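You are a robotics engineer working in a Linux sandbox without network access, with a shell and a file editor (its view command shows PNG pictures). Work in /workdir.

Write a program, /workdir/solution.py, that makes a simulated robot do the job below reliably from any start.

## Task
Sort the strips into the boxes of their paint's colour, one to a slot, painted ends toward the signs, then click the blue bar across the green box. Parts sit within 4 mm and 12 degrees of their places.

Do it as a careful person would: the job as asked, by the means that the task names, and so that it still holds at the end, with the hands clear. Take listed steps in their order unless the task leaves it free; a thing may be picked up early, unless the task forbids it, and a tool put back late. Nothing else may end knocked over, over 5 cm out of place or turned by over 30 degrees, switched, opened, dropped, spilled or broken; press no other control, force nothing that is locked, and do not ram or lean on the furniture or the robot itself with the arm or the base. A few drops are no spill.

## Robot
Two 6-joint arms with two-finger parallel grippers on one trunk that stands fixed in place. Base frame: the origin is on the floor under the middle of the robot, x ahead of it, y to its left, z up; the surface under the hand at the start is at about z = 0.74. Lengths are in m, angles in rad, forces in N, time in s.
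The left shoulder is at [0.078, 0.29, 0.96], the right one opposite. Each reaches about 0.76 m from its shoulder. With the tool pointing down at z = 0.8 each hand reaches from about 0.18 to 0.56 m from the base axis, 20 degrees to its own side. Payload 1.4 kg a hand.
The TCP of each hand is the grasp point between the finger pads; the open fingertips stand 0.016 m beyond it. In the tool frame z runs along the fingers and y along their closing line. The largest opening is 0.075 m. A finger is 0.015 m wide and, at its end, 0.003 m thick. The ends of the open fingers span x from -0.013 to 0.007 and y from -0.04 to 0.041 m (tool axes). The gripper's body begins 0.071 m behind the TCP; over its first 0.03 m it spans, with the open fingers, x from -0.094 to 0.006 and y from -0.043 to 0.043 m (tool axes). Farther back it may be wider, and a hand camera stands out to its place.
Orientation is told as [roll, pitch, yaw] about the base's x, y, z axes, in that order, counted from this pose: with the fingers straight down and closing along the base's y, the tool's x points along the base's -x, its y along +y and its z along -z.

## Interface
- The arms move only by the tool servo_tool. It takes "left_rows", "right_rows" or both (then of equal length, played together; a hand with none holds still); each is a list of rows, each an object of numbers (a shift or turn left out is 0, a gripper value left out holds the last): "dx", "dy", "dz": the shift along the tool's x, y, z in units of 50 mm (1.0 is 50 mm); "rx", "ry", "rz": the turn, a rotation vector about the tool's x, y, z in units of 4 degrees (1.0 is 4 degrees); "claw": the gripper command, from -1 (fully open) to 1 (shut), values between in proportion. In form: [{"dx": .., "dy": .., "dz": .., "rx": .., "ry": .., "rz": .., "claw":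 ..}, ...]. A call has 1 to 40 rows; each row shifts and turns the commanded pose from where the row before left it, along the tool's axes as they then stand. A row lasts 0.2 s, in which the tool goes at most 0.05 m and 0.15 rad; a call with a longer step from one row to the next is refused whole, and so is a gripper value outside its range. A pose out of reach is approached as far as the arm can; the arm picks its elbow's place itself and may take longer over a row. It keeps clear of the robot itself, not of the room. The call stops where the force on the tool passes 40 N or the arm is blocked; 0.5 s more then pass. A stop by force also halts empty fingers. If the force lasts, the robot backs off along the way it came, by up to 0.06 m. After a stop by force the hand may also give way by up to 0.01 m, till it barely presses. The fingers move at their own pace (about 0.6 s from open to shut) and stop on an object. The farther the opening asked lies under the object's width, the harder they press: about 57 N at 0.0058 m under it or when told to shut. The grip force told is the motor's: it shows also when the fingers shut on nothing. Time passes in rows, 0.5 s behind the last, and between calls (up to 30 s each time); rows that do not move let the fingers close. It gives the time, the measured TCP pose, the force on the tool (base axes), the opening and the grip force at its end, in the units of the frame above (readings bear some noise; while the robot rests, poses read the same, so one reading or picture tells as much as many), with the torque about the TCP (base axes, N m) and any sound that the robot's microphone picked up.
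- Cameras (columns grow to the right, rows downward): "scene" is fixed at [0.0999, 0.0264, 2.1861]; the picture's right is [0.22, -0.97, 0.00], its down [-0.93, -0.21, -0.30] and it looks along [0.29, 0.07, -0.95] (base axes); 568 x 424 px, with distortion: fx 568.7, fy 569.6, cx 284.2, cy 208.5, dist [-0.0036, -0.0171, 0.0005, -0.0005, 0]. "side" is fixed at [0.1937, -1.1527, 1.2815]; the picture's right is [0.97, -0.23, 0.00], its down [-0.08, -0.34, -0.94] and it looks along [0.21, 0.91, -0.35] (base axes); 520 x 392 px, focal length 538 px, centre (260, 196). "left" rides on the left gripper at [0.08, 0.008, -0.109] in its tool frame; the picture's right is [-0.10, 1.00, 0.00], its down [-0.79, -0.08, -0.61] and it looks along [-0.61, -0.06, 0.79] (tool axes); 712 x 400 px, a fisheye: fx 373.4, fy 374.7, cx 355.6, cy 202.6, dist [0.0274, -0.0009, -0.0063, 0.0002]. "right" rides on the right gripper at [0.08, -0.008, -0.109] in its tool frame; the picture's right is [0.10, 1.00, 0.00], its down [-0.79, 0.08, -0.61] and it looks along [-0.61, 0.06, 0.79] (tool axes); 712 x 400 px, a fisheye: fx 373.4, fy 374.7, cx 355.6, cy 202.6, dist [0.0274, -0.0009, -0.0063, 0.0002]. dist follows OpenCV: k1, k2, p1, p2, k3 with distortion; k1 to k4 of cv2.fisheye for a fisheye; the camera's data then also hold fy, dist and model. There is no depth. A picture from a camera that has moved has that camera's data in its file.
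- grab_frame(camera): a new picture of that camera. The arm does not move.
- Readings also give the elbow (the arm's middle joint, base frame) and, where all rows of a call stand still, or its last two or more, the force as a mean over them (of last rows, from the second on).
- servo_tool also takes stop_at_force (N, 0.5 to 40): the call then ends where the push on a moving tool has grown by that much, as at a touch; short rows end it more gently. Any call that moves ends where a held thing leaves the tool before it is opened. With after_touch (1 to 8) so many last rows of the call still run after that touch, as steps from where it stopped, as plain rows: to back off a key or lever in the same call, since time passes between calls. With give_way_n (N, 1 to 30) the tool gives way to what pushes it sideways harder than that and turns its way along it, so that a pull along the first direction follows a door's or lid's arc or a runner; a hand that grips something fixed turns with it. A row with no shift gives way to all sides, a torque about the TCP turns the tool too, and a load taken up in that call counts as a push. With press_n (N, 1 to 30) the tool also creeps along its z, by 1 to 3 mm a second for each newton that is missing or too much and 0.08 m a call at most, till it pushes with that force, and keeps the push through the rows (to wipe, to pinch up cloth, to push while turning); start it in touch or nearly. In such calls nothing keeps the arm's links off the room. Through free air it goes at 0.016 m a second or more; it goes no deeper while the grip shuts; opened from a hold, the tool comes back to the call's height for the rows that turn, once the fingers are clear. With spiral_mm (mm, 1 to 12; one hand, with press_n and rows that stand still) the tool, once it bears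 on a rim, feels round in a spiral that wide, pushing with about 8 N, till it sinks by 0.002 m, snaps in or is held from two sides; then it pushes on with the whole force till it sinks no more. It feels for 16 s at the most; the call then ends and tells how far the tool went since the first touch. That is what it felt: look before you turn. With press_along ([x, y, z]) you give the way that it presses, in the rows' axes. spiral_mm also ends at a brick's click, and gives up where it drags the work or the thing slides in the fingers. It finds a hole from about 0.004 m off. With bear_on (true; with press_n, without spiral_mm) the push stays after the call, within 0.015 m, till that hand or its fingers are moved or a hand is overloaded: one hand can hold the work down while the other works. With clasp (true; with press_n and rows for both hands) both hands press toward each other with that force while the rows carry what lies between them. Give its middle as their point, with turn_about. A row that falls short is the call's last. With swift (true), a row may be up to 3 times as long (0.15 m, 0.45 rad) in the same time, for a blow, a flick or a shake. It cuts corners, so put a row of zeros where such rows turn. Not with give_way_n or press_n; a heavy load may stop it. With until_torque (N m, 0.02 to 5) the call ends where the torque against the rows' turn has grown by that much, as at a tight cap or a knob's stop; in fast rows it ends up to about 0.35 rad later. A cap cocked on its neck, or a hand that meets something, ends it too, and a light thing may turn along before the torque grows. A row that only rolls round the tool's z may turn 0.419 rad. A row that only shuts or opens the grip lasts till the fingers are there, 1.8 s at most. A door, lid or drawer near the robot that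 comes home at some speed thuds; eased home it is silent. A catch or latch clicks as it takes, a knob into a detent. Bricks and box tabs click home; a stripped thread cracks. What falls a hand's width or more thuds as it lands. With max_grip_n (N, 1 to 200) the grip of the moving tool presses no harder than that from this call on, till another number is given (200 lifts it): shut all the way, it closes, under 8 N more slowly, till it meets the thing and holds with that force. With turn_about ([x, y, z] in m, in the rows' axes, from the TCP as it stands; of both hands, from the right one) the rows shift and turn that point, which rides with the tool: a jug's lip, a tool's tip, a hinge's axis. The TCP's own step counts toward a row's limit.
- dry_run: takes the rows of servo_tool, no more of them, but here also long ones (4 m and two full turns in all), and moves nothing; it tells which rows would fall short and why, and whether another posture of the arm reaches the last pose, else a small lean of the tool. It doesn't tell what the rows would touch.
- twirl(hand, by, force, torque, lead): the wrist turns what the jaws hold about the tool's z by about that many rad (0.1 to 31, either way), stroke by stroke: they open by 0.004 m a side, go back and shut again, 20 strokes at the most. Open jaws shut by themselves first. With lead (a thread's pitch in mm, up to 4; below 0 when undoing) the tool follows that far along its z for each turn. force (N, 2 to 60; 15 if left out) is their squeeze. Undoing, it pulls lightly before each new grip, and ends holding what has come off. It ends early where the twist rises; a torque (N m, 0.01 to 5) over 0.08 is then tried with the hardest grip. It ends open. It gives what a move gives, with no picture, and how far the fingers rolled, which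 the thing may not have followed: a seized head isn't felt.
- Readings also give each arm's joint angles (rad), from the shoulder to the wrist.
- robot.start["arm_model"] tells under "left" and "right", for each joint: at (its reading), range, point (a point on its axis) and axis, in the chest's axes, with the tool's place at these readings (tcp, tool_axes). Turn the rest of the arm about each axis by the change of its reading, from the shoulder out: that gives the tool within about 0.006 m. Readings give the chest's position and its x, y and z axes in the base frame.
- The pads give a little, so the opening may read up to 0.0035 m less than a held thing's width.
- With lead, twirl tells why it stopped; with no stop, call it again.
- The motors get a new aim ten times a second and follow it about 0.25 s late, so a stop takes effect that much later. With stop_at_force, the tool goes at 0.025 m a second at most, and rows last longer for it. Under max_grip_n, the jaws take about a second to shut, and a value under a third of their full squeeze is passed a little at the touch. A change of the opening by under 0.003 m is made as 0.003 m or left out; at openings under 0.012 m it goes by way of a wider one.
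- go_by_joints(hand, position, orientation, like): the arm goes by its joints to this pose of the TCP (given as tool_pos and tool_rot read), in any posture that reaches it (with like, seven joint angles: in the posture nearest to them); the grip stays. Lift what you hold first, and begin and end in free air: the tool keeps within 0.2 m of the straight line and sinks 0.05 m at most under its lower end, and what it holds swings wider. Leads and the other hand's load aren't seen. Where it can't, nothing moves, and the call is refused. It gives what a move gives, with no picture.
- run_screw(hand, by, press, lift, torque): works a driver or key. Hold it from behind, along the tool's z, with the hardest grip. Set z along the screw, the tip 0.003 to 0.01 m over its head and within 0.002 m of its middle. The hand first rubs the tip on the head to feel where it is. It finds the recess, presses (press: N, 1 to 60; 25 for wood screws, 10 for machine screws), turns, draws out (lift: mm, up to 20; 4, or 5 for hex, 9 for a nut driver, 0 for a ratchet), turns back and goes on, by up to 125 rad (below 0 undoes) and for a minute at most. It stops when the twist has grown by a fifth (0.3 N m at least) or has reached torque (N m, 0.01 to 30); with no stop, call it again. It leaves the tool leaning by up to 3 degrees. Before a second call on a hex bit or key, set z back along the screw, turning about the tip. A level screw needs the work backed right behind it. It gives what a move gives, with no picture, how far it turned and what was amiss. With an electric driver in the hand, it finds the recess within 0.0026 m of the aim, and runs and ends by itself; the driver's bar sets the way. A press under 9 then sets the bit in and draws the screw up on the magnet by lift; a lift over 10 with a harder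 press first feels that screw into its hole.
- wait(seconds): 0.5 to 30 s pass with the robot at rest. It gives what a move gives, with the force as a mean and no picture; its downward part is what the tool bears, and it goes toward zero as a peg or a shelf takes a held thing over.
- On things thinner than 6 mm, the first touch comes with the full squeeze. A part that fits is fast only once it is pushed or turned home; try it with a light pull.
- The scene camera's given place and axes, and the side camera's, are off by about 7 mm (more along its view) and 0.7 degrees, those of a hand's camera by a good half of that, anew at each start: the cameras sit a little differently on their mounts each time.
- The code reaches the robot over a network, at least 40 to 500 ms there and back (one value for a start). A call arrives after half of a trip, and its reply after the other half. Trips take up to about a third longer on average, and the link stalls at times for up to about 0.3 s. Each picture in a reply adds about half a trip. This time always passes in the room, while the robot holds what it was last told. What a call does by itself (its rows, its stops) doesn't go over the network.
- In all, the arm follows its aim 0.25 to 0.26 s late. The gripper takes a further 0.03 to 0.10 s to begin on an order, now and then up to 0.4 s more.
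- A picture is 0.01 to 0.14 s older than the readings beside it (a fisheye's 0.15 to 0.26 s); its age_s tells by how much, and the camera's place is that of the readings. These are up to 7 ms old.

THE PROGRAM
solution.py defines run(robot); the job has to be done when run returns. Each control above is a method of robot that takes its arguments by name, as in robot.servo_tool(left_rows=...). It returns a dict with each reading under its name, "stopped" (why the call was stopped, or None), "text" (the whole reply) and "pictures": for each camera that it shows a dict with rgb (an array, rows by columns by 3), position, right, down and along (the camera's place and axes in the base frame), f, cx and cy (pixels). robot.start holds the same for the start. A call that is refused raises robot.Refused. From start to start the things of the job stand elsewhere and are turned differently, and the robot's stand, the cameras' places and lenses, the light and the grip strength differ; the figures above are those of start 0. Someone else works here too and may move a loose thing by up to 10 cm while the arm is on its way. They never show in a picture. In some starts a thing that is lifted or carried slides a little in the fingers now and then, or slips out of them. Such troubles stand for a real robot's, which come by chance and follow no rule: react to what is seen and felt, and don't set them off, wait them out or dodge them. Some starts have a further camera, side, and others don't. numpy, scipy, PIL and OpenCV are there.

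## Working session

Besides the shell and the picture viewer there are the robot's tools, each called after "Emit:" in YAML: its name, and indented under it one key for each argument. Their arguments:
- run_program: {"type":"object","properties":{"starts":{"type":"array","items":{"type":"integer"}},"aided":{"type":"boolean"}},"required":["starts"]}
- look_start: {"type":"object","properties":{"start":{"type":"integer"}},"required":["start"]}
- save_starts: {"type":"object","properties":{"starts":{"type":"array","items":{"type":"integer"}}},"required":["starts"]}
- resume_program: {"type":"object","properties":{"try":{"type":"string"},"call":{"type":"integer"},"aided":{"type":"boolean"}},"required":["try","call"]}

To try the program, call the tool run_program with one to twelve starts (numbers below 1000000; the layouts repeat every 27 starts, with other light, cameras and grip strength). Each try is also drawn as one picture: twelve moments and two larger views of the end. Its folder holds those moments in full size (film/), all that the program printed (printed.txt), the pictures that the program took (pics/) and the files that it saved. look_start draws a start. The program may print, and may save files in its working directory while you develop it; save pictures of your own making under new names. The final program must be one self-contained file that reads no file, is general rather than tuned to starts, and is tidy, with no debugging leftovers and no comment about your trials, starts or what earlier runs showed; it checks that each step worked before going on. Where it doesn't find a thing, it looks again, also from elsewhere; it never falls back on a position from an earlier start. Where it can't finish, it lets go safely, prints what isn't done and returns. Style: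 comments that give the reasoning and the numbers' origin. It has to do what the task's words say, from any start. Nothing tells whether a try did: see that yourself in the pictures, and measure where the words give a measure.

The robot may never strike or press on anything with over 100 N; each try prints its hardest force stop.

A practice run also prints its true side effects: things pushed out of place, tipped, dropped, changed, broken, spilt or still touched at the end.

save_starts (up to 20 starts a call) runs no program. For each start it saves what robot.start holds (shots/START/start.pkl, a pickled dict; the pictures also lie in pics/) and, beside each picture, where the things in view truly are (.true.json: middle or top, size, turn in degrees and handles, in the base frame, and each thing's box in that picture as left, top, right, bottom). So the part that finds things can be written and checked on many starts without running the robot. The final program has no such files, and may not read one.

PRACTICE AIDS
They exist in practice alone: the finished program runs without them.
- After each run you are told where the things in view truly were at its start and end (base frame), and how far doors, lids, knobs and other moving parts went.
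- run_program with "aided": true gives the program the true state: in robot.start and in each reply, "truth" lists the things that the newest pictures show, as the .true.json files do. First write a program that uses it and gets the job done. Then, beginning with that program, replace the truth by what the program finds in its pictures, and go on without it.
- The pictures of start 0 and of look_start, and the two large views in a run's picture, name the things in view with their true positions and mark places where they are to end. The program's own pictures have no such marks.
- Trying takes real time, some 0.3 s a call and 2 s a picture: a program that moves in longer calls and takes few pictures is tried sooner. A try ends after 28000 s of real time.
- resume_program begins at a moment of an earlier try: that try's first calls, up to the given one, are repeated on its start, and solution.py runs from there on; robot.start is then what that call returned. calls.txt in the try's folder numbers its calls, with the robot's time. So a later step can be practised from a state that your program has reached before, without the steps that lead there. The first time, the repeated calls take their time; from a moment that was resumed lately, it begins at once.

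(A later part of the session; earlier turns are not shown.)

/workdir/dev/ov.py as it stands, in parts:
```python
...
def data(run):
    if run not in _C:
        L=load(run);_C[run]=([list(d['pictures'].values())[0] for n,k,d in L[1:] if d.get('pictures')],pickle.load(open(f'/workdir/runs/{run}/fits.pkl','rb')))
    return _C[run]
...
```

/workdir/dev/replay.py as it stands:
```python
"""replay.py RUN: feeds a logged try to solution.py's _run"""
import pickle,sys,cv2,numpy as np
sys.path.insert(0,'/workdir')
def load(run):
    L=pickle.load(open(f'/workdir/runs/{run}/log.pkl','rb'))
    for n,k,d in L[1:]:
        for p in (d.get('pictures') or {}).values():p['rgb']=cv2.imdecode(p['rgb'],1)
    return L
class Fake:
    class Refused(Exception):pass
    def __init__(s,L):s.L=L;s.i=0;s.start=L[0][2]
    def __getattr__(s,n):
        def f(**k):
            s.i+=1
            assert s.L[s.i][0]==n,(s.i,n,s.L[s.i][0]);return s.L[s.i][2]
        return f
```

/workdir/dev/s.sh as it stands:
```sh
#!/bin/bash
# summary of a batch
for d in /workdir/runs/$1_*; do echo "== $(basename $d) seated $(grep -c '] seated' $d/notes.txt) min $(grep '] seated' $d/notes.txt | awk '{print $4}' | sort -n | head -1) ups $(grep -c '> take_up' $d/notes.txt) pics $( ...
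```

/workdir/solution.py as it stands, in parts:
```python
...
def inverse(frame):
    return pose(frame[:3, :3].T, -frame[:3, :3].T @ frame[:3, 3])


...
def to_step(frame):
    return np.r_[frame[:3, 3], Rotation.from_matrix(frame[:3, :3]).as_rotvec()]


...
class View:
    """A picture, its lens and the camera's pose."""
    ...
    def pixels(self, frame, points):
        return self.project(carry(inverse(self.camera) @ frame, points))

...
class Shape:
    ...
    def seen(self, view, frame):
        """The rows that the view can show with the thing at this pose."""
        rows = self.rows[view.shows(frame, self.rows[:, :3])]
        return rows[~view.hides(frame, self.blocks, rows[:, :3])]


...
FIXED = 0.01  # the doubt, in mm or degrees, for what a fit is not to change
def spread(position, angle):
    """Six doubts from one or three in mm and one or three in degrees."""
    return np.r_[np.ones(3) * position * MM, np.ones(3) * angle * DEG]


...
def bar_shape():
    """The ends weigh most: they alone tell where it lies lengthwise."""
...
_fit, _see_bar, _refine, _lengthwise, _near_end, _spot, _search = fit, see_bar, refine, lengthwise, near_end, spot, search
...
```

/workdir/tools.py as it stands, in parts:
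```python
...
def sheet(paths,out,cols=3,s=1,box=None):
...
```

Emit:
run_program:
  starts: [407,414,426,428]

```text
start 407: the program ran to its end; ended at 829 s after 634 calls; force stops 0; side effects: none; picture: runs/028_start407/film.png
truly, at the start (base frame, m): yellow-tipped strip middle [0.395, 0.449, 0.766], turned -70.0 degrees; green-tipped strip middle [0.402, 0.428, 0.766], turned -70.0 degrees; green-tipped strip middle [0.409, 0.407, 0.766], turned 110.0 degrees; yellow-tipped strip middle [0.417, 0.387, 0.766], turned -70.0 degrees; green-tipped strip middle [0.424, 0.366, 0.766], turned -70.0 degrees; yellow-tipped strip middle [0.431, 0.345, 0.766], turned 110.0 degrees; yellow-tipped strip middle [0.439, 0.324, 0.766], turned -70.0 degrees; green-tipped strip middle [0.446, 0.304, 0.766], turned -70.0 degrees; green-tipped strip middle [0.488, -0.242, 0.766], turned -82.0 degrees; red-tipped strip middle [0.491, -0.264, 0.766], turned 98.0 degrees; green-tipped strip middle [0.494, -0.285, 0.766], turned -82.0 degrees; green-tipped strip middle [0.497, -0.307, 0.766], turned -82.0 degrees; red-tipped strip middle [0.5, -0.329, 0.766], turned -82.0 degrees; red-tipped strip middle [0.503, -0.351, 0.766], turned -82.0 degrees; green-tipped strip middle [0.506, -0.372, 0.766], turned 98.0 degrees; red-tipped strip middle [0.509, -0.394, 0.766], turned -82.0 degrees
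truly, at the end (base frame, m): yellow-tipped strip middle [0.511, 0.236, 0.766], turned -90.0 degrees; green-tipped strip middle [0.51, 0.117, 0.766], turned -90.0 degrees; green-tipped strip middle [0.512, 0.051, 0.766], turned -90.0 degrees; yellow-tipped strip middle [0.511, 0.214, 0.766], turned -90.0 degrees; green-tipped strip middle [0.511, 0.095, 0.766], turned -90.0 degrees; yellow-tipped strip middle [0.511, 0.17, 0.766], turned -90.0 degrees; yellow-tipped strip middle [0.511, 0.192, 0.766], turned -90.0 degrees; green-tipped strip middle [0.511, 0.073, 0.766], turned -90.0 degrees; green-tipped strip middle [0.51, -0.037, 0.766], turned -90.0 degrees; red-tipped strip middle [0.508, -0.09, 0.766], turned -90.0 degrees; green-tipped strip middle [0.509, -0.015, 0.766], turned -90.0 degrees; green-tipped strip middle [0.509, 0.007, 0.766], turned -90.0 degrees; red-tipped strip middle [0.509, -0.156, 0.766], turned -90.0 degrees; red-tipped strip middle [0.511, -0.134, 0.766], turned -90.0 degrees; green-tipped strip middle [0.51, 0.029, 0.766], turned -90.0 degrees; red-tipped strip middle [0.51, -0.112, 0.766], turned -90.0 degrees
Done: 16 strips are in their slots and the bar has clicked in.

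start 414: the program ran to its end; ended at 1295 s after 889 calls; force stops 1, the hardest at 40 N; side effects: none; picture: runs/028_start414/film.png
truly, at the start (base frame, m): yellow-tipped strip middle [0.525, 0.527, 0.766], turned -109.0 degrees; green-tipped strip middle [0.518, 0.506, 0.766], turned -109.0 degrees; green-tipped strip middle [0.511, 0.486, 0.766], turned 71.0 degrees; yellow-tipped strip middle [0.504, 0.465, 0.766], turned -109.0 degrees; green-tipped strip middle [0.496, 0.444, 0.766], turned -109.0 degrees; yellow-tipped strip middle [0.489, 0.423, 0.766], turned 71.0 degrees; yellow-tipped strip middle [0.482, 0.402, 0.766], turned -109.0 degrees; green-tipped strip middle [0.475, 0.382, 0.766], turned -109.0 degrees; green-tipped strip middle [0.485, -0.224, 0.766], turned -67.0 degrees; red-tipped strip middle [0.493, -0.244, 0.766], turned 113.0 degrees; green-tipped strip middle [0.502, -0.264, 0.766], turned -67.0 degrees; green-tipped strip middle [0.511, -0.284, 0.766], turned -67.0 degrees; red-tipped strip middle [0.519, -0.305, 0.766], turned -67.0 degrees; red-tipped strip middle [0.528, -0.325, 0.766], turned -67.0 degrees; green-tipped strip middle [0.537, -0.345, 0.766], turned 113.0 degrees; red-tipped strip middle [0.545, -0.365, 0.766], turned -67.0 degrees
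truly, at the end (base frame, m): yellow-tipped strip middle [0.511, 0.286, 0.766], turned -90.0 degrees; green-tipped strip middle [0.51, 0.167, 0.766], turned -90.0 degrees; green-tipped strip middle [0.509, 0.101, 0.766], turned -90.0 degrees; yellow-tipped strip middle [0.51, 0.264, 0.766], turned -90.0 degrees; green-tipped strip middle [0.509, 0.145, 0.766], turned -90.0 degrees; yellow-tipped strip middle [0.511, 0.22, 0.766], turned -90.0 degrees; yellow-tipped strip middle [0.511, 0.242, 0.766], turned -90.0 degrees; green-tipped strip middle [0.511, 0.123, 0.766], turned -90.0 degrees; green-tipped strip middle [0.51, 0.013, 0.766], turned -90.0 degrees; red-tipped strip middle [0.509, -0.04, 0.766], turned -90.0 degrees; green-tipped strip middle [0.509, 0.035, 0.766], turned -90.0 degrees; green-tipped strip middle [0.509, 0.057, 0.766], turned -90.0 degrees; red-tipped strip middle [0.51, -0.106, 0.766], turned -90.0 degrees; red-tipped strip middle [0.51, -0.084, 0.766], turned -90.0 degrees; green-tipped strip middle [0.509, 0.079, 0.766], turned -90.0 degrees; red-tipped strip middle [0.51, -0.062, 0.766], turned -90.0 degrees
Done: 16 strips are in their slots and the bar has clicked in.

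start 426: the program ran to its end; ended at 1035 s after 682 calls; force stops 0; side effects: none; picture: runs/028_start426/film.png
truly, at the start (base frame, m): yellow-tipped strip middle [0.454, 0.54, 0.766], turned -58.0 degrees; green-tipped strip middle [0.466, 0.522, 0.766], turned -58.0 degrees; green-tipped strip middle [0.478, 0.503, 0.766], turned 122.0 degrees; yellow-tipped strip middle [0.489, 0.484, 0.766], turned -58.0 degrees; green-tipped strip middle [0.501, 0.465, 0.766], turned -58.0 degrees; yellow-tipped strip middle [0.512, 0.447, 0.766], turned 122.0 degrees; yellow-tipped strip middle [0.524, 0.428, 0.766], turned -58.0 degrees; green-tipped strip middle [0.535, 0.409, 0.766], turned -58.0 degrees; green-tipped strip middle [0.455, -0.202, 0.766], turned -53.0 degrees; red-tipped strip middle [0.468, -0.219, 0.766], turned 127.0 degrees; green-tipped strip middle [0.482, -0.237, 0.766], turned -53.0 degrees; green-tipped strip middle [0.495, -0.255, 0.766], turned -53.0 degrees; red-tipped strip middle [0.508, -0.272, 0.766], turned -53.0 degrees; red-tipped strip middle [0.521, -0.29, 0.766], turned -53.0 degrees; green-tipped strip middle [0.534, -0.308, 0.766], turned 127.0 degrees; red-tipped strip middle [0.547, -0.325, 0.766], turned -53.0 degrees
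truly, at the end (base frame, m): yellow-tipped strip middle [0.51, 0.286, 0.766], turned -90.0 degrees; green-tipped strip middle [0.51, 0.167, 0.766], turned -90.0 degrees; green-tipped strip middle [0.51, 0.101, 0.766], turned -90.0 degrees; yellow-tipped strip middle [0.51, 0.264, 0.766], turned -90.0 degrees; green-tipped strip middle [0.511, 0.145, 0.766], turned -90.0 degrees; yellow-tipped strip middle [0.511, 0.22, 0.766], turned -90.0 degrees; yellow-tipped strip middle [0.51, 0.242, 0.766], turned -90.0 degrees; green-tipped strip middle [0.51, 0.123, 0.766], turned -90.0 degrees; green-tipped strip middle [0.509, 0.013, 0.766], turned -90.0 degrees; red-tipped strip middle [0.511, -0.04, 0.766], turned -90.0 degrees; green-tipped strip middle [0.509, 0.035, 0.766], turned -90.0 degrees; green-tipped strip middle [0.509, 0.057, 0.766], turned -90.0 degrees; red-tipped strip middle [0.511, -0.106, 0.766], turned -90.0 degrees; red-tipped strip middle [0.511, -0.084, 0.766], turned -90.0 degrees; green-tipped strip middle [0.51, 0.079, 0.766], turned -90.0 degrees; red-tipped strip middle [0.511, -0.062, 0.766], turned -90.0 degrees
Not done: 0 of 16 strips are not in their slots and the bar has not clicked in, because the bar does not get into its place (it is not where it was).

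start 428: the program ran to its end; ended at 932 s after 661 calls; force stops 0; side effects: none; picture: runs/028_start428/film.png
truly, at the start (base frame, m): yellow-tipped strip middle [0.545, 0.395, 0.766], turned -70.0 degrees; green-tipped strip middle [0.552, 0.374, 0.766], turned -70.0 degrees; green-tipped strip middle [0.56, 0.353, 0.766], turned 110.0 degrees; yellow-tipped strip middle [0.567, 0.333, 0.766], turned -70.0 degrees; green-tipped strip middle [0.575, 0.312, 0.766], turned -70.0 degrees; yellow-tipped strip middle [0.582, 0.291, 0.766], turned 110.0 degrees; yellow-tipped strip middle [0.59, 0.271, 0.766], turned -70.0 degrees; green-tipped strip middle [0.597, 0.25, 0.766], turned -70.0 degrees; green-tipped strip middle [0.595, -0.341, 0.766], turned -113.0 degrees; red-tipped strip middle [0.586, -0.361, 0.766], turned 67.0 degrees; green-tipped strip middle [0.577, -0.382, 0.766], turned -113.0 degrees; green-tipped strip middle [0.569, -0.402, 0.766], turned -113.0 degrees; red-tipped strip middle [0.56, -0.422, 0.766], turned -113.0 degrees; red-tipped strip middle [0.551, -0.442, 0.766], turned -113.0 degrees; green-tipped strip middle [0.542, -0.462, 0.766], turned 67.0 degrees; red-tipped strip middle [0.534, -0.483, 0.766], turned -113.0 degrees
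truly, at the end (base frame, m): yellow-tipped strip middle [0.609, 0.136, 0.766], turned -90.0 degrees; green-tipped strip middle [0.61, 0.017, 0.766], turned -90.0 degrees; green-tipped strip middle [0.611, -0.049, 0.766], turned -90.0 degrees; yellow-tipped strip middle [0.611, 0.114, 0.766], turned -90.0 degrees; green-tipped strip middle [0.609, -0.005, 0.766], turned -90.0 degrees; yellow-tipped strip middle [0.61, 0.07, 0.766], turned -90.0 degrees; yellow-tipped strip middle [0.611, 0.092, 0.766], turned -90.0 degrees; green-tipped strip middle [0.61, -0.027, 0.766], turned -90.0 degrees; green-tipped strip middle [0.611, -0.137, 0.766], turned -90.0 degrees; red-tipped strip middle [0.61, -0.19, 0.766], turned -90.0 degrees; green-tipped strip middle [0.61, -0.115, 0.766], turned -90.0 degrees; green-tipped strip middle [0.61, -0.093, 0.766], turned -90.0 degrees; red-tipped strip middle [0.611, -0.256, 0.766], turned -90.0 degrees; red-tipped strip middle [0.61, -0.234, 0.766], turned -90.0 degrees; green-tipped strip middle [0.609, -0.071, 0.766], turned -90.0 degrees; red-tipped strip middle [0.611, -0.212, 0.766], turned -90.0 degrees
Done: 16 strips are in their slots and the bar has clicked in.
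```

```bash
cd /workdir; dev/s.sh 028 30; echo; grep -n "" runs/028_start426/notes.txt | tail -150 | cut -c1-170 | head -90
```

```text
== 028_start407 seated 16 min 0.96 ups 5 pics [172 822] 1 snap
[92 410] TROUBLE see_held it has moved in the fingers
== 028_start414 seated 16 min 0.99 ups 5 pics [223 1288] 1 snap
[57 270] TROUBLE see_held it has moved in the fingers
[158 785] TROUBLE see_lying it is not where it was
[163 812] TROUBLE see_lying it is not where it was
[167 836] TROUBLE reach_for a thing lies out of reach
[188 986] TROUBLE see_lying it is not where it was
[194 1019] TROUBLE see_lying it is not where it was
[215 1203] STOP stopped in row 2 (left hand): the force on the tool passed its limit at 40 N (the readings are from afte
[215 1203] TROUBLE play the left arm was stopped
== 028_start426 seated 16 min 0.97 ups 4 pics [198 1030] 0 snap
[159 754] TROUBLE see_lying it is not where it was
[162 771] TROUBLE see_lying it is not where it was
[164 786] TROUBLE see_lying it is not where it was
[166 801] TROUBLE see_lying it is not where it was
[168 816] TROUBLE see_lying it is not where it was
[170 831] TROUBLE see_lying it is not where it was
[172 846] TROUBLE see_lying it is not where it was
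[174 862] TROUBLE see_lying it is not where it was
[176 877] TROUBLE see_lying it is not where it was
[178 892] TROUBLE see_lying it is not where it was
[180 907] TROUBLE see_lying it is not where it was
[182 921] TROUBLE see_lying it is not where it was
[184 936] TROUBLE see_lying it is not where it was
[186 951] TROUBLE see_lying it is not where it was
[189 968] TROUBLE see_lying it is not where it was
[192 984] TROUBLE see_lying it is not where it was
[194 998] TROUBLE see_lying it is not where it was
[196 1013] TROUBLE see_lying it is not where it was
[198 1028] TROUBLE see_lying it is not where it was
[198 1030] TROUBLE install the bar does not get into its place (it is not where it was)
== 028_start428 seated 16 min 0.97 ups 6 pics [167 924] 1 snap
[57 273] TROUBLE see_held it has moved in the fingers
[64 317] TROUBLE see_held it has moved in the fingers

420:[146 670] touched 1.0 [ 0.19  0.01 -0.    0.02 -1.46 -0.01] [ 318.3  -209.25  745.69]
421:[146 670] end -0.2
422:[146 670] touched 1.0 [ 0.15 -0.   -0.    0.02  0.17 -0.02] [ 318.28 -209.2   745.73]
423:[146 670] end -0.1
424:[146 672] < take [-31.25  -0.63  11.41]
425:[146 672] > place right -130.0
426:[147 679] fit:see_boxes 0.83 [ 0.31  0.87 -0.2  -0.08 -0.39 -1.5 ] [521.57  82.92 745.69]
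427:[147 679] fit:see_held 1.0 [-0.   -0.65  0.    0.    0.    4.24] [516.2  -48.83 802.61]
428:[147 679] end 0.3
429:[148 684] fit:see_boxes 0.81 [ 0.22  1.27  1.74  2.75 -2.87  0.99] [521.8   84.18 747.43]
430:[148 684] fit:see_held 1.0 [-0.    0.08  0.    0.    0.    1.23] [517.78 -48.07 785.32]
431:[148 684] end 0.2
432:[149 685] fit:see_boxes 0.8 [-0.45 -0.76 -2.14 -3.63  2.15 -0.61] [521.34  83.45 745.28]
433:[149 685] fit:see_held 0.94 [-0.   -0.    0.    0.    0.    0.58] [517.53 -45.87 786.09]
434:[149 685] end 0.3
435:[150 688] fit:see_boxes 0.8 [-0.73 -0.03 -0.29  2.31  0.25  0.47] [520.61  83.43 744.99]
436:[151 693] fit:see_boxes 0.86 [ 0.38 -0.92  1.11 -2.57  0.34  0.28] [520.98  82.5  746.09]
437:[151 693] seated 1.0
438:[152 698] fit:overviews 0.83 [-19.33  12.55   6.48   0.03   0.05   8.61] [501.71  94.17 751.38]
439:[152 698] spot blue [813. 401.] 18.0 0.58
440:[152 698] bar:find 0.77 [-8.51 -1.93 -0.01  0.    0.01 20.99] [805.5  396.53 755.99]
441:[152 698] > fetch left [805.5  396.53 755.99] [-94.03   5.29   9.16]
442:[152 698] > take left [805.5  396.53 755.99] [-94.03   5.29   9.16]
443:[153 705] bar:see_lying 0.87 [ 11.23   7.42  -0.4    0.   -17.54 -14.24] [813.67 407.23 755.59]
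444:[154 707] bar:see_lying 0.9 [ 10.67   6.09  -0.51   0.01 -14.91 -16.91] [813.57 405.79 755.49]
445:[155 709] bar:see_lying 0.91 [ 13.29   5.28  -0.18   0.01 -16.81 -18.69] [816.32 405.89 755.82]
446:[155 715] < press True [727.24 377.9  763.92] [-6.5  0.   6. ]
447:[156 715] bar:see_lying 0.89 [ 13.62   3.97  -1.46   0.01 -15.3   -8.16] [817.05 404.76 754.54]
448:[157 724] bar:see_held 0.91 [-1.07  0.88 -0.19 18.65  0.09  6.75] [675.86 383.99 832.62]
449:[157 724] > put_down left [-40.99   0.    11.4 ]
450:[157 724] < free_place [ 260.81 -188.77  756.  ] -90.0
451:[157 736] < press True [ 263.34 -100.75  769.73] [-1.2  3.8 11.6]
452:[158 747] fit:overviews 0.83 [-19.34  12.54   6.51   0.03   0.05   8.55] [501.7   94.16 751.41]
453:[158 747] spot blue [ 261. -190.] 90.0 0.82
454:[158 747] bar:find 0.78 [ 1.55  1.42 -0.01 -0.   -0.   -7.5 ] [ 259.58 -188.45  755.99]
455:[158 747] > take left [ 259.58 -188.45  755.99] [-40.99   0.    11.4 ]
456:[159 754] bar:see_lying 0.42 [ -2.67  -4.85   5.52  -0.01  -2.7  -14.27] [ 254.75 -185.74  761.51]
457:[159 754] TROUBLE see_lying it is not where it was
458:[160 762] fit:overviews 0.82 [-19.42  12.54   6.74   0.03   0.05   8.59] [501.62  94.17 751.65]
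459:[160 762] spot blue [ 261. -190.] 90.0 0.83
460:[160 762] bar:find 0.77 [ 1.61  1.37 -0.01 -0.   -0.   -7.58] [ 259.63 -188.39  755.99]
461:[160 762] > take left [ 259.63 -188.39  755.99] [-40.99   0.    11.4 ]
462:[161 769] bar:see_lying 0.57 [ -4.59  -4.52   5.44   0.    -0.83 -16.21] [ 255.15 -183.78  761.44]
463:[162 771] bar:see_lying 0.05 [-3.1   1.22 -3.37  0.    9.    0.87] [ 260.88 -185.31  752.62]
464:[162 771] TROUBLE see_lying it is not where it was
465:[163 779] fit:overviews 0.82 [-19.41  12.54   6.68   0.03   0.05   8.56] [501.63  94.17 751.58]
466:[163 779] spot blue [ 261. -190.] 90.0 0.83
467:[163 779] bar:find 0.77 [ 1.55  1.36 -0.01 -0.   -0.   -6.69] [ 259.64 -188.45  755.99]
468:[163 779] > take left [ 259.64 -188.45  755.99] [-40.99   0.    11.4 ]
469:[164 786] bar:see_lying 0.42 [ -1.82  -3.91  -1.61  -0.     7.16 -12.86] [ 255.74 -186.6   754.38]
470:[164 786] TROUBLE see_lying it is not where it was
471:[165 794] fit:overviews 0.83 [-19.31  12.54   6.38   0.02   0.05   8.55] [501.72  94.16 751.29]
472:[165 794] spot blue [ 261. -190.] 90.0 0.82
473:[165 794] bar:find 0.77 [ 1.52  1.44 -0.01 -0.   -0.   -7.07] [ 259.56 -188.48  755.99]
474:[165 794] > take left [ 259.56 -188.48  755.99] [-40.99   0.    11.4 ]
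475:[166 801] bar:see_lying 0.42 [ -1.91  -2.5   -2.35   0.     6.18 -12.28] [ 257.07 -186.55  753.65]
476:[166 801] TROUBLE see_lying it is not where it was
477:[167 808] fit:overviews 0.83 [-19.27  12.56   6.27   0.02   0.05   8.61] [501.76  94.17 751.17]
478:[167 808] spot blue [ 258. -190.] 90.0 0.82
479:[167 808] bar:find 0.77 [ 1.55 -1.49 -0.01 -0.   -0.   -6.89] [ 259.49 -188.45  755.99]
480:[167 808] > take left [ 259.49 -188.45  755.99] [-40.99   0.    11.4 ]
481:[168 816] bar:see_lying 0.04 [ 0.    9.74 -0.33  0.    1.31 70.32] [ 269.23 -188.52  755.66]
482:[168 816] TROUBLE see_lying it is not where it was
483:[169 824] fit:overviews 0.83 [-19.33  12.54   6.49   0.02   0.05   8.55] [501.7   94.16 751.4 ]
484:[169 824] spot blue [ 261. -190.] 90.0 0.82
485:[169 824] bar:find 0.77 [ 1.6   1.43 -0.01 -0.   -0.   -7.44] [ 259.57 -188.4   755.99]
486:[169 824] > take left [ 259.57 -188.4   755.99] [-40.99   0.    11.4 ]
487:[170 831] bar:see_lying 0.1 [ -2.1    5.25  -2.48   0.     6.48 -15.7 ] [ 264.84 -186.34  753.51]
488:[170 831] TROUBLE see_lying it is not where it was
489:[171 838] fit:overviews 0.83 [-19.27  12.55   6.21   0.02   0.05   8.54] [501.76  94.17 751.11]
490:[171 838] spot blue [ 261. -190.] 90.0 0.82
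491:[171 838] bar:find 0.77 [ 1.52  1.49 -0.01 -0.   -0.   -7.05] [ 259.51 -188.48  755.99]
492:[171 838] > take left [ 259.51 -188.48  755.99] [-40.99   0.    11.4 ]
493:[172 846] bar:see_lying 0.07 [ -1.12   2.27  -1.49  -0.     3.3  -15.55] [ 261.79 -187.37  754.5 ]
494:[172 846] TROUBLE see_lying it is not where it was
495:[173 854] fit:overviews 0.83 [-19.35  12.55   6.49   0.03   0.05   8.54] [501.69  94.17 751.39]
496:[173 854] spot blue [ 261. -190.] 90.0 0.82
497:[173 854] bar:find 0.77 [ 1.53  1.43 -0.01 -0.   -0.   -7.59] [ 259.57 -188.47  755.99]
498:[173 854] > take left [ 259.57 -188.47  755.99] [-40.99   0.    11.4 ]
499:[174 862] bar:see_lying 0.23 [ 5.76  4.01 -3.07 -0.   25.55 -8.68] [ 263.53 -194.25  752.92]
500:[174 862] TROUBLE see_lying it is not where it was
501:[175 869] fit:overviews 0.83 [-19.33  12.54   6.44   0.03   0.05   8.48] [501.71  94.16 751.34]
502:[175 869] spot blue [ 261. -190.] 90.0 0.82
503:[175 869] bar:find 0.77 [ 1.55  1.41 -0.01 -0.   -0.   -7.14] [ 259.59 -188.45  755.99]
504:[175 869] > take left [ 259.59 -188.45  755.99] [-40.99   0.    11.4 ]
505:[176 877] bar:see_lying 0.03 [-0.11 10.13 -1.05 -0.    0.66 74.7 ] [ 269.71 -188.41  754.94]
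506:[176 877] TROUBLE see_lying it is not where it was
507:[177 884] fit:overviews 0.83 [-19.36  12.55   6.54   0.03   0.05   8.57] [501.68  94.18 751.44]
508:[177 884] spot blue [ 261. -190.] 90.0 0.82
509:[177 884] bar:find 0.77 [ 1.55  1.41 -0.01 -0.   -0.   -7.61] [ 259.59 -188.45  755.99]
```

```bash
cd /workdir; cat dev/show.py; python dev/show.py runs/028_start426 159,161,162,164 2 1.0
```

```text
import sys;sys.path+=['/workdir','/workdir/dev']
from replay import *;from tools import sheet
run=sys.argv[1];L=load(run);P=[d for n,k,d in L[1:] if d.get('pictures')]
idx=[int(x) for x in sys.argv[2].split(',')];cols=int(sys.argv[3]) if len(sys.argv)>3 else 3;s=float(sys.argv[4]) if len(sys.argv)>4 else 1
box=[int(x) for x in sys.argv[5].split(',')] if len(sys.argv)>5 else None
ims=[]
for i in idx:
    im=(255*(list(P[i-1]['pictures'].values())[0]['rgb'][...,::-1]/255.)**.75).astype(np.uint8)
    if box:im=im[box[1]:box[3],box[0]:box[2]]
    im=cv2.resize(im,None,fx=s,fy=s,interpolation=cv2.INTER_CUBIC if s>=1 else cv2.INTER_AREA);cv2.putText(im,str(i),(4,20),0,.7,(255,0,255),2);ims.append(im)
sheet(ims,'/workdir/v/a.png',cols,1)Traceback (most recent call last):
  File "/workdir/dev/show.py", line 3, in <module>
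    run=sys.argv[1];L=load(run);P=[d for n,k,d in L[1:] if d.get('pictures')]
                      ~~~~^^^^^
  File "/workdir/dev/replay.py", line 5, in load
    L=pickle.load(open(f'/workdir/runs/{run}/log.pkl','rb'))
                  ~~~~^^^^^^^^^^^^^^^^^^^^^^^^^^^^^^^^^^^^^
FileNotFoundError: [Errno 2] No such file or directory: '/workdir/runs/runs/028_start426/log.pkl'
```

View /workdir/v/a.png

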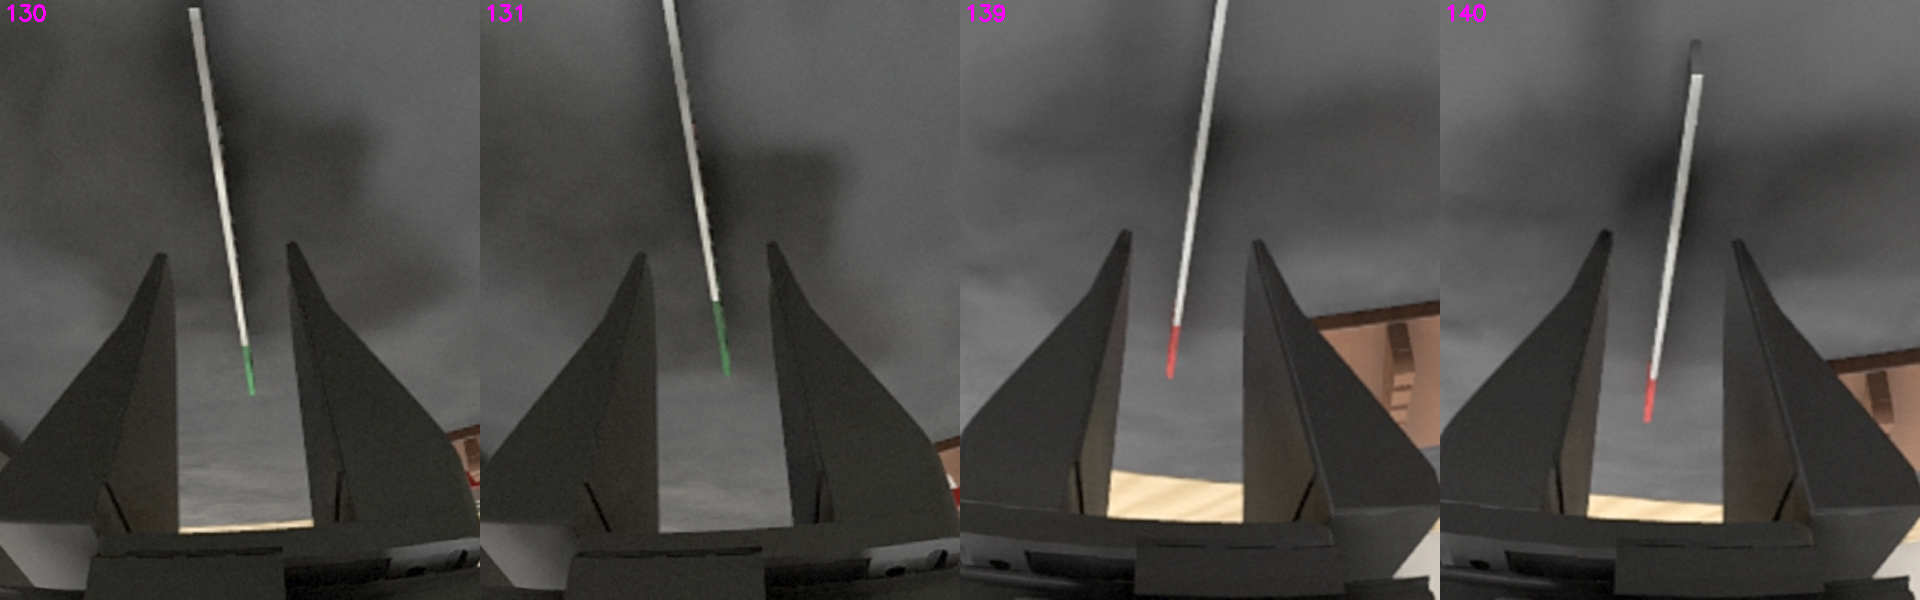

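```bash
cd /workdir; python dev/show.py 028_start426 159,161,162,164 2 1.0; cat dev/replay.py; ls dev
```

```text
"""replay.py RUN: feeds a logged try to solution.py's _run"""
import pickle,sys,cv2,numpy as np
sys.path.insert(0,'/workdir')
def load(run):
    L=pickle.load(open(f'/workdir/runs/{run}/log.pkl','rb'))
    for n,k,d in L[1:]:
        for p in (d.get('pictures') or {}).values():p['rgb']=cv2.imdecode(p['rgb'],1)
    return L
class Fake:
    class Refused(Exception):pass
    def __init__(s,L):s.L=L;s.i=0;s.start=L[0][2]
    def __getattr__(s,n):
        def f(**k):
            s.i+=1
            assert s.L[s.i][0]==n,(s.i,n,s.L[s.i][0]);return s.L[s.i][2]
        return f
ba.py
bar_views.pkl
base0.py
boxviews.pkl
cap.py
ends.py
ev.pkl
fin.py
fing.pkl
fing.py
fing0.py
fing2.py
geo.py
har.py
kin.py
lay.pkl
lay.py
lay2.py
lay3.py
lay4.pkl
lay4.py
n.sh
obs.pkl
obs.py
obs2.py
obs3.py
ov.py
p_fric.py
p_ik.py
rack.py
rackviews.pkl
replay.py
rp.py
s.sh
se.py
show.py
stand2.py
stand3.py
stand4.py
stand5.py
stand6.py
t1.py
t10.py
t11.py
t12.py
t13.py
t14.py
t14b.py
t15.py
t16.py
t17.py
t18.py
t19.py
t2.py
t20.py
t21.py
t22.py
t23.py
t24.py
t24s.py
t25.py
t26.py
t27.py
t28.py
t29.py
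t3.py
t30.py
t31.py
t32.py
t4.py
t5.py
t6.py
t7.py
t8.py
t9.py
t_bar.py
t_drag.py
t_flat.py
t_run.py
track.pkl
track2.pkl
trk.py
wrap.py
```

View /workdir/v/a.png

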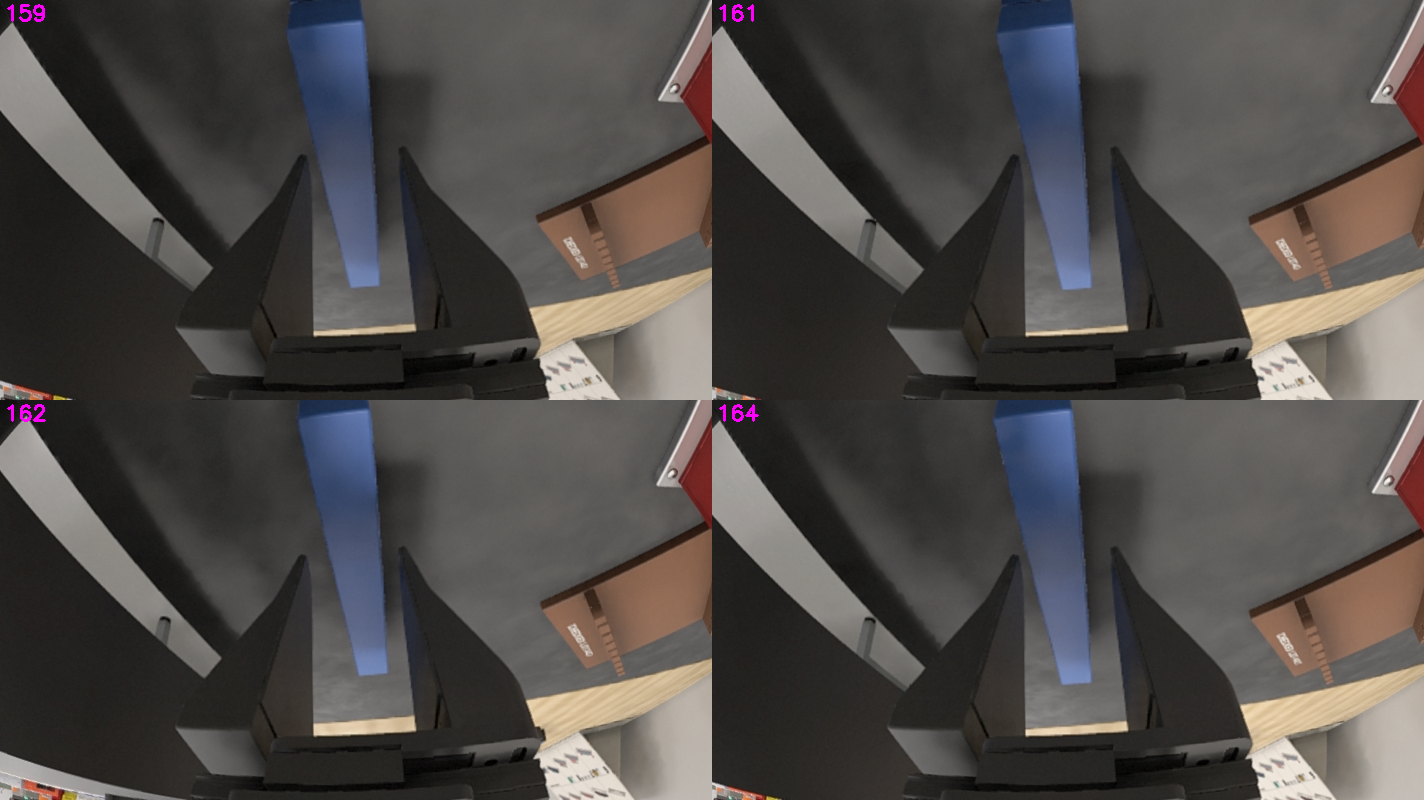

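```bash
cd /workdir; cat dev/ov.py; cat > dev/t33.py <<'EOF'
import sys,pickle;sys.path+=['/workdir','/workdir/dev']
from replay import *;from tools import sheet
import solution as S
from solution import *
run=sys.argv[1];L=load(run);P=[d for n,k,d in L[1:] if d.get('pictures')]
F=pickle.load(open(f'/workdir/runs/{run}/fits.pkl','rb'))
idx=[int(x) for x in sys.argv[2].split(',')]
ims=[]
for f in F:
    if f['pic'] in idx and f['rows']==S._BAR_ROWS:
        p=list(P[f['pic']-1]['pictures'].values())[0]
        v=View(p,f['camera']);v.blind=np.unpackbits(f['blind']).reshape(v.blind.shape).astype(bool);v.screens=f['screens']
        wide=S._see_bar(v,f['guess'],spread([12,6,4],[FIXED,0.6,2]))
        print(f['pic'],f['share'],wide[1],to_step(inverse(f['guess'])@wide[0])*1000,wide[0][:3,3]*1000)
        im=cv2.resize((255*(p['rgb'][...,::-1]/255.)**.75).astype(np.uint8),None,fx=2,fy=2,interpolation=cv2.INTER_CUBIC)
        for fr,c in ((f['guess'],(0,0,255)),(f['frame'],(0,255,255)),(wide[0],(0,255,0))):
            r=bar_shape().seen(v,fr)
            for q in v.pixels(fr,r[:,:3]):cv2.circle(im,tuple((q*2+.5).round().astype(int).tolist()),1,c,-1)
        im=im[:,400:1000].copy();cv2.putText(im,str(f['pic']),(4,20),0,.7,(255,0,255),2);ims.append(im)
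sheet(ims,'/workdir/v/a.png',3,1)
EOF
python dev/t33.py 028_start426 159,162,168
```

```text
"""overlays of logged fits"""
import sys;sys.path+=['/workdir','/workdir/dev']
from replay import *;from tools import sheet
from solution import *
_C={}
def data(run):
    if run not in _C:
        L=load(run);_C[run]=([list(d['pictures'].values())[0] for n,k,d in L[1:] if d.get('pictures')],pickle.load(open(f'/workdir/runs/{run}/fits.pkl','rb')))
    return _C[run]
def view_of(run,f):
    v=View(data(run)[0][f['pic']-1],f['camera']);v.blind=np.unpackbits(f['blind'])[:v.blind.size].reshape(v.blind.shape)>0;v.screens=f['screens'];return v
def draw(v,items,box=None,s=2,label='',img=None):
    im=(255*(np.clip(v.rgb if img is None else img,0,255)[...,::-1]/255.)**.75).astype(np.uint8);box=box or (0,0,im.shape[1],im.shape[0])
    im=cv2.resize(im[box[1]:box[3],box[0]:box[2]],None,fx=s,fy=s,interpolation=cv2.INTER_CUBIC)
    for shape,frame,col in items:
        for p in v.pixels(frame,shape.seen(v,frame)[:,:3]):
            q=((p-box[:2]+.5)*s-.5);cv2.circle(im,(int(round(q[0])),int(round(q[1]))),1,col,-1)
    cv2.putText(im,label,(4,18),0,.6,(255,0,255),2);return im
def bar_fits(run):return [f for f in data(run)[1] if f['rows']==len(bar_shape().rows)]
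if __name__=='__main__':
    run=sys.argv[1];idx=[int(x) for x in sys.argv[2].split(',')];box=tuple(int(x) for x in sys.argv[4].split(',')) if len(sys.argv)>4 else None
    ims=[draw(view_of(run,f),[(bar_shape(),f['frame'],(0,255,255))],box,float(sys.argv[5]) if len(sys.argv)>5 else 2,f"{f['pic']} {f['share']:.2f}") for f in bar_fits(run) if f['pic'] in idx]
    sheet(ims,'/workdir/v/a.png',int(sys.argv[3]),1)
159 0.4217416611555086 0.8605863192070281 [  4.432   -4.7353   8.5467  -0.0034 -39.7727 -11.2212] [ 254.8077 -192.8424  764.5392]
162 0.05239586727003773 0.7684661787083483 [  5.3664  -4.3392   8.7809   0.0014 -37.5872 -12.5849] [ 255.2531 -193.7275  764.7733]
168 0.03953416624382289 0.79030210211451 [  4.4949  -3.976    9.1064  -0.0059 -38.7017 -10.0852] [ 255.4814 -192.9184  765.099 ]
```

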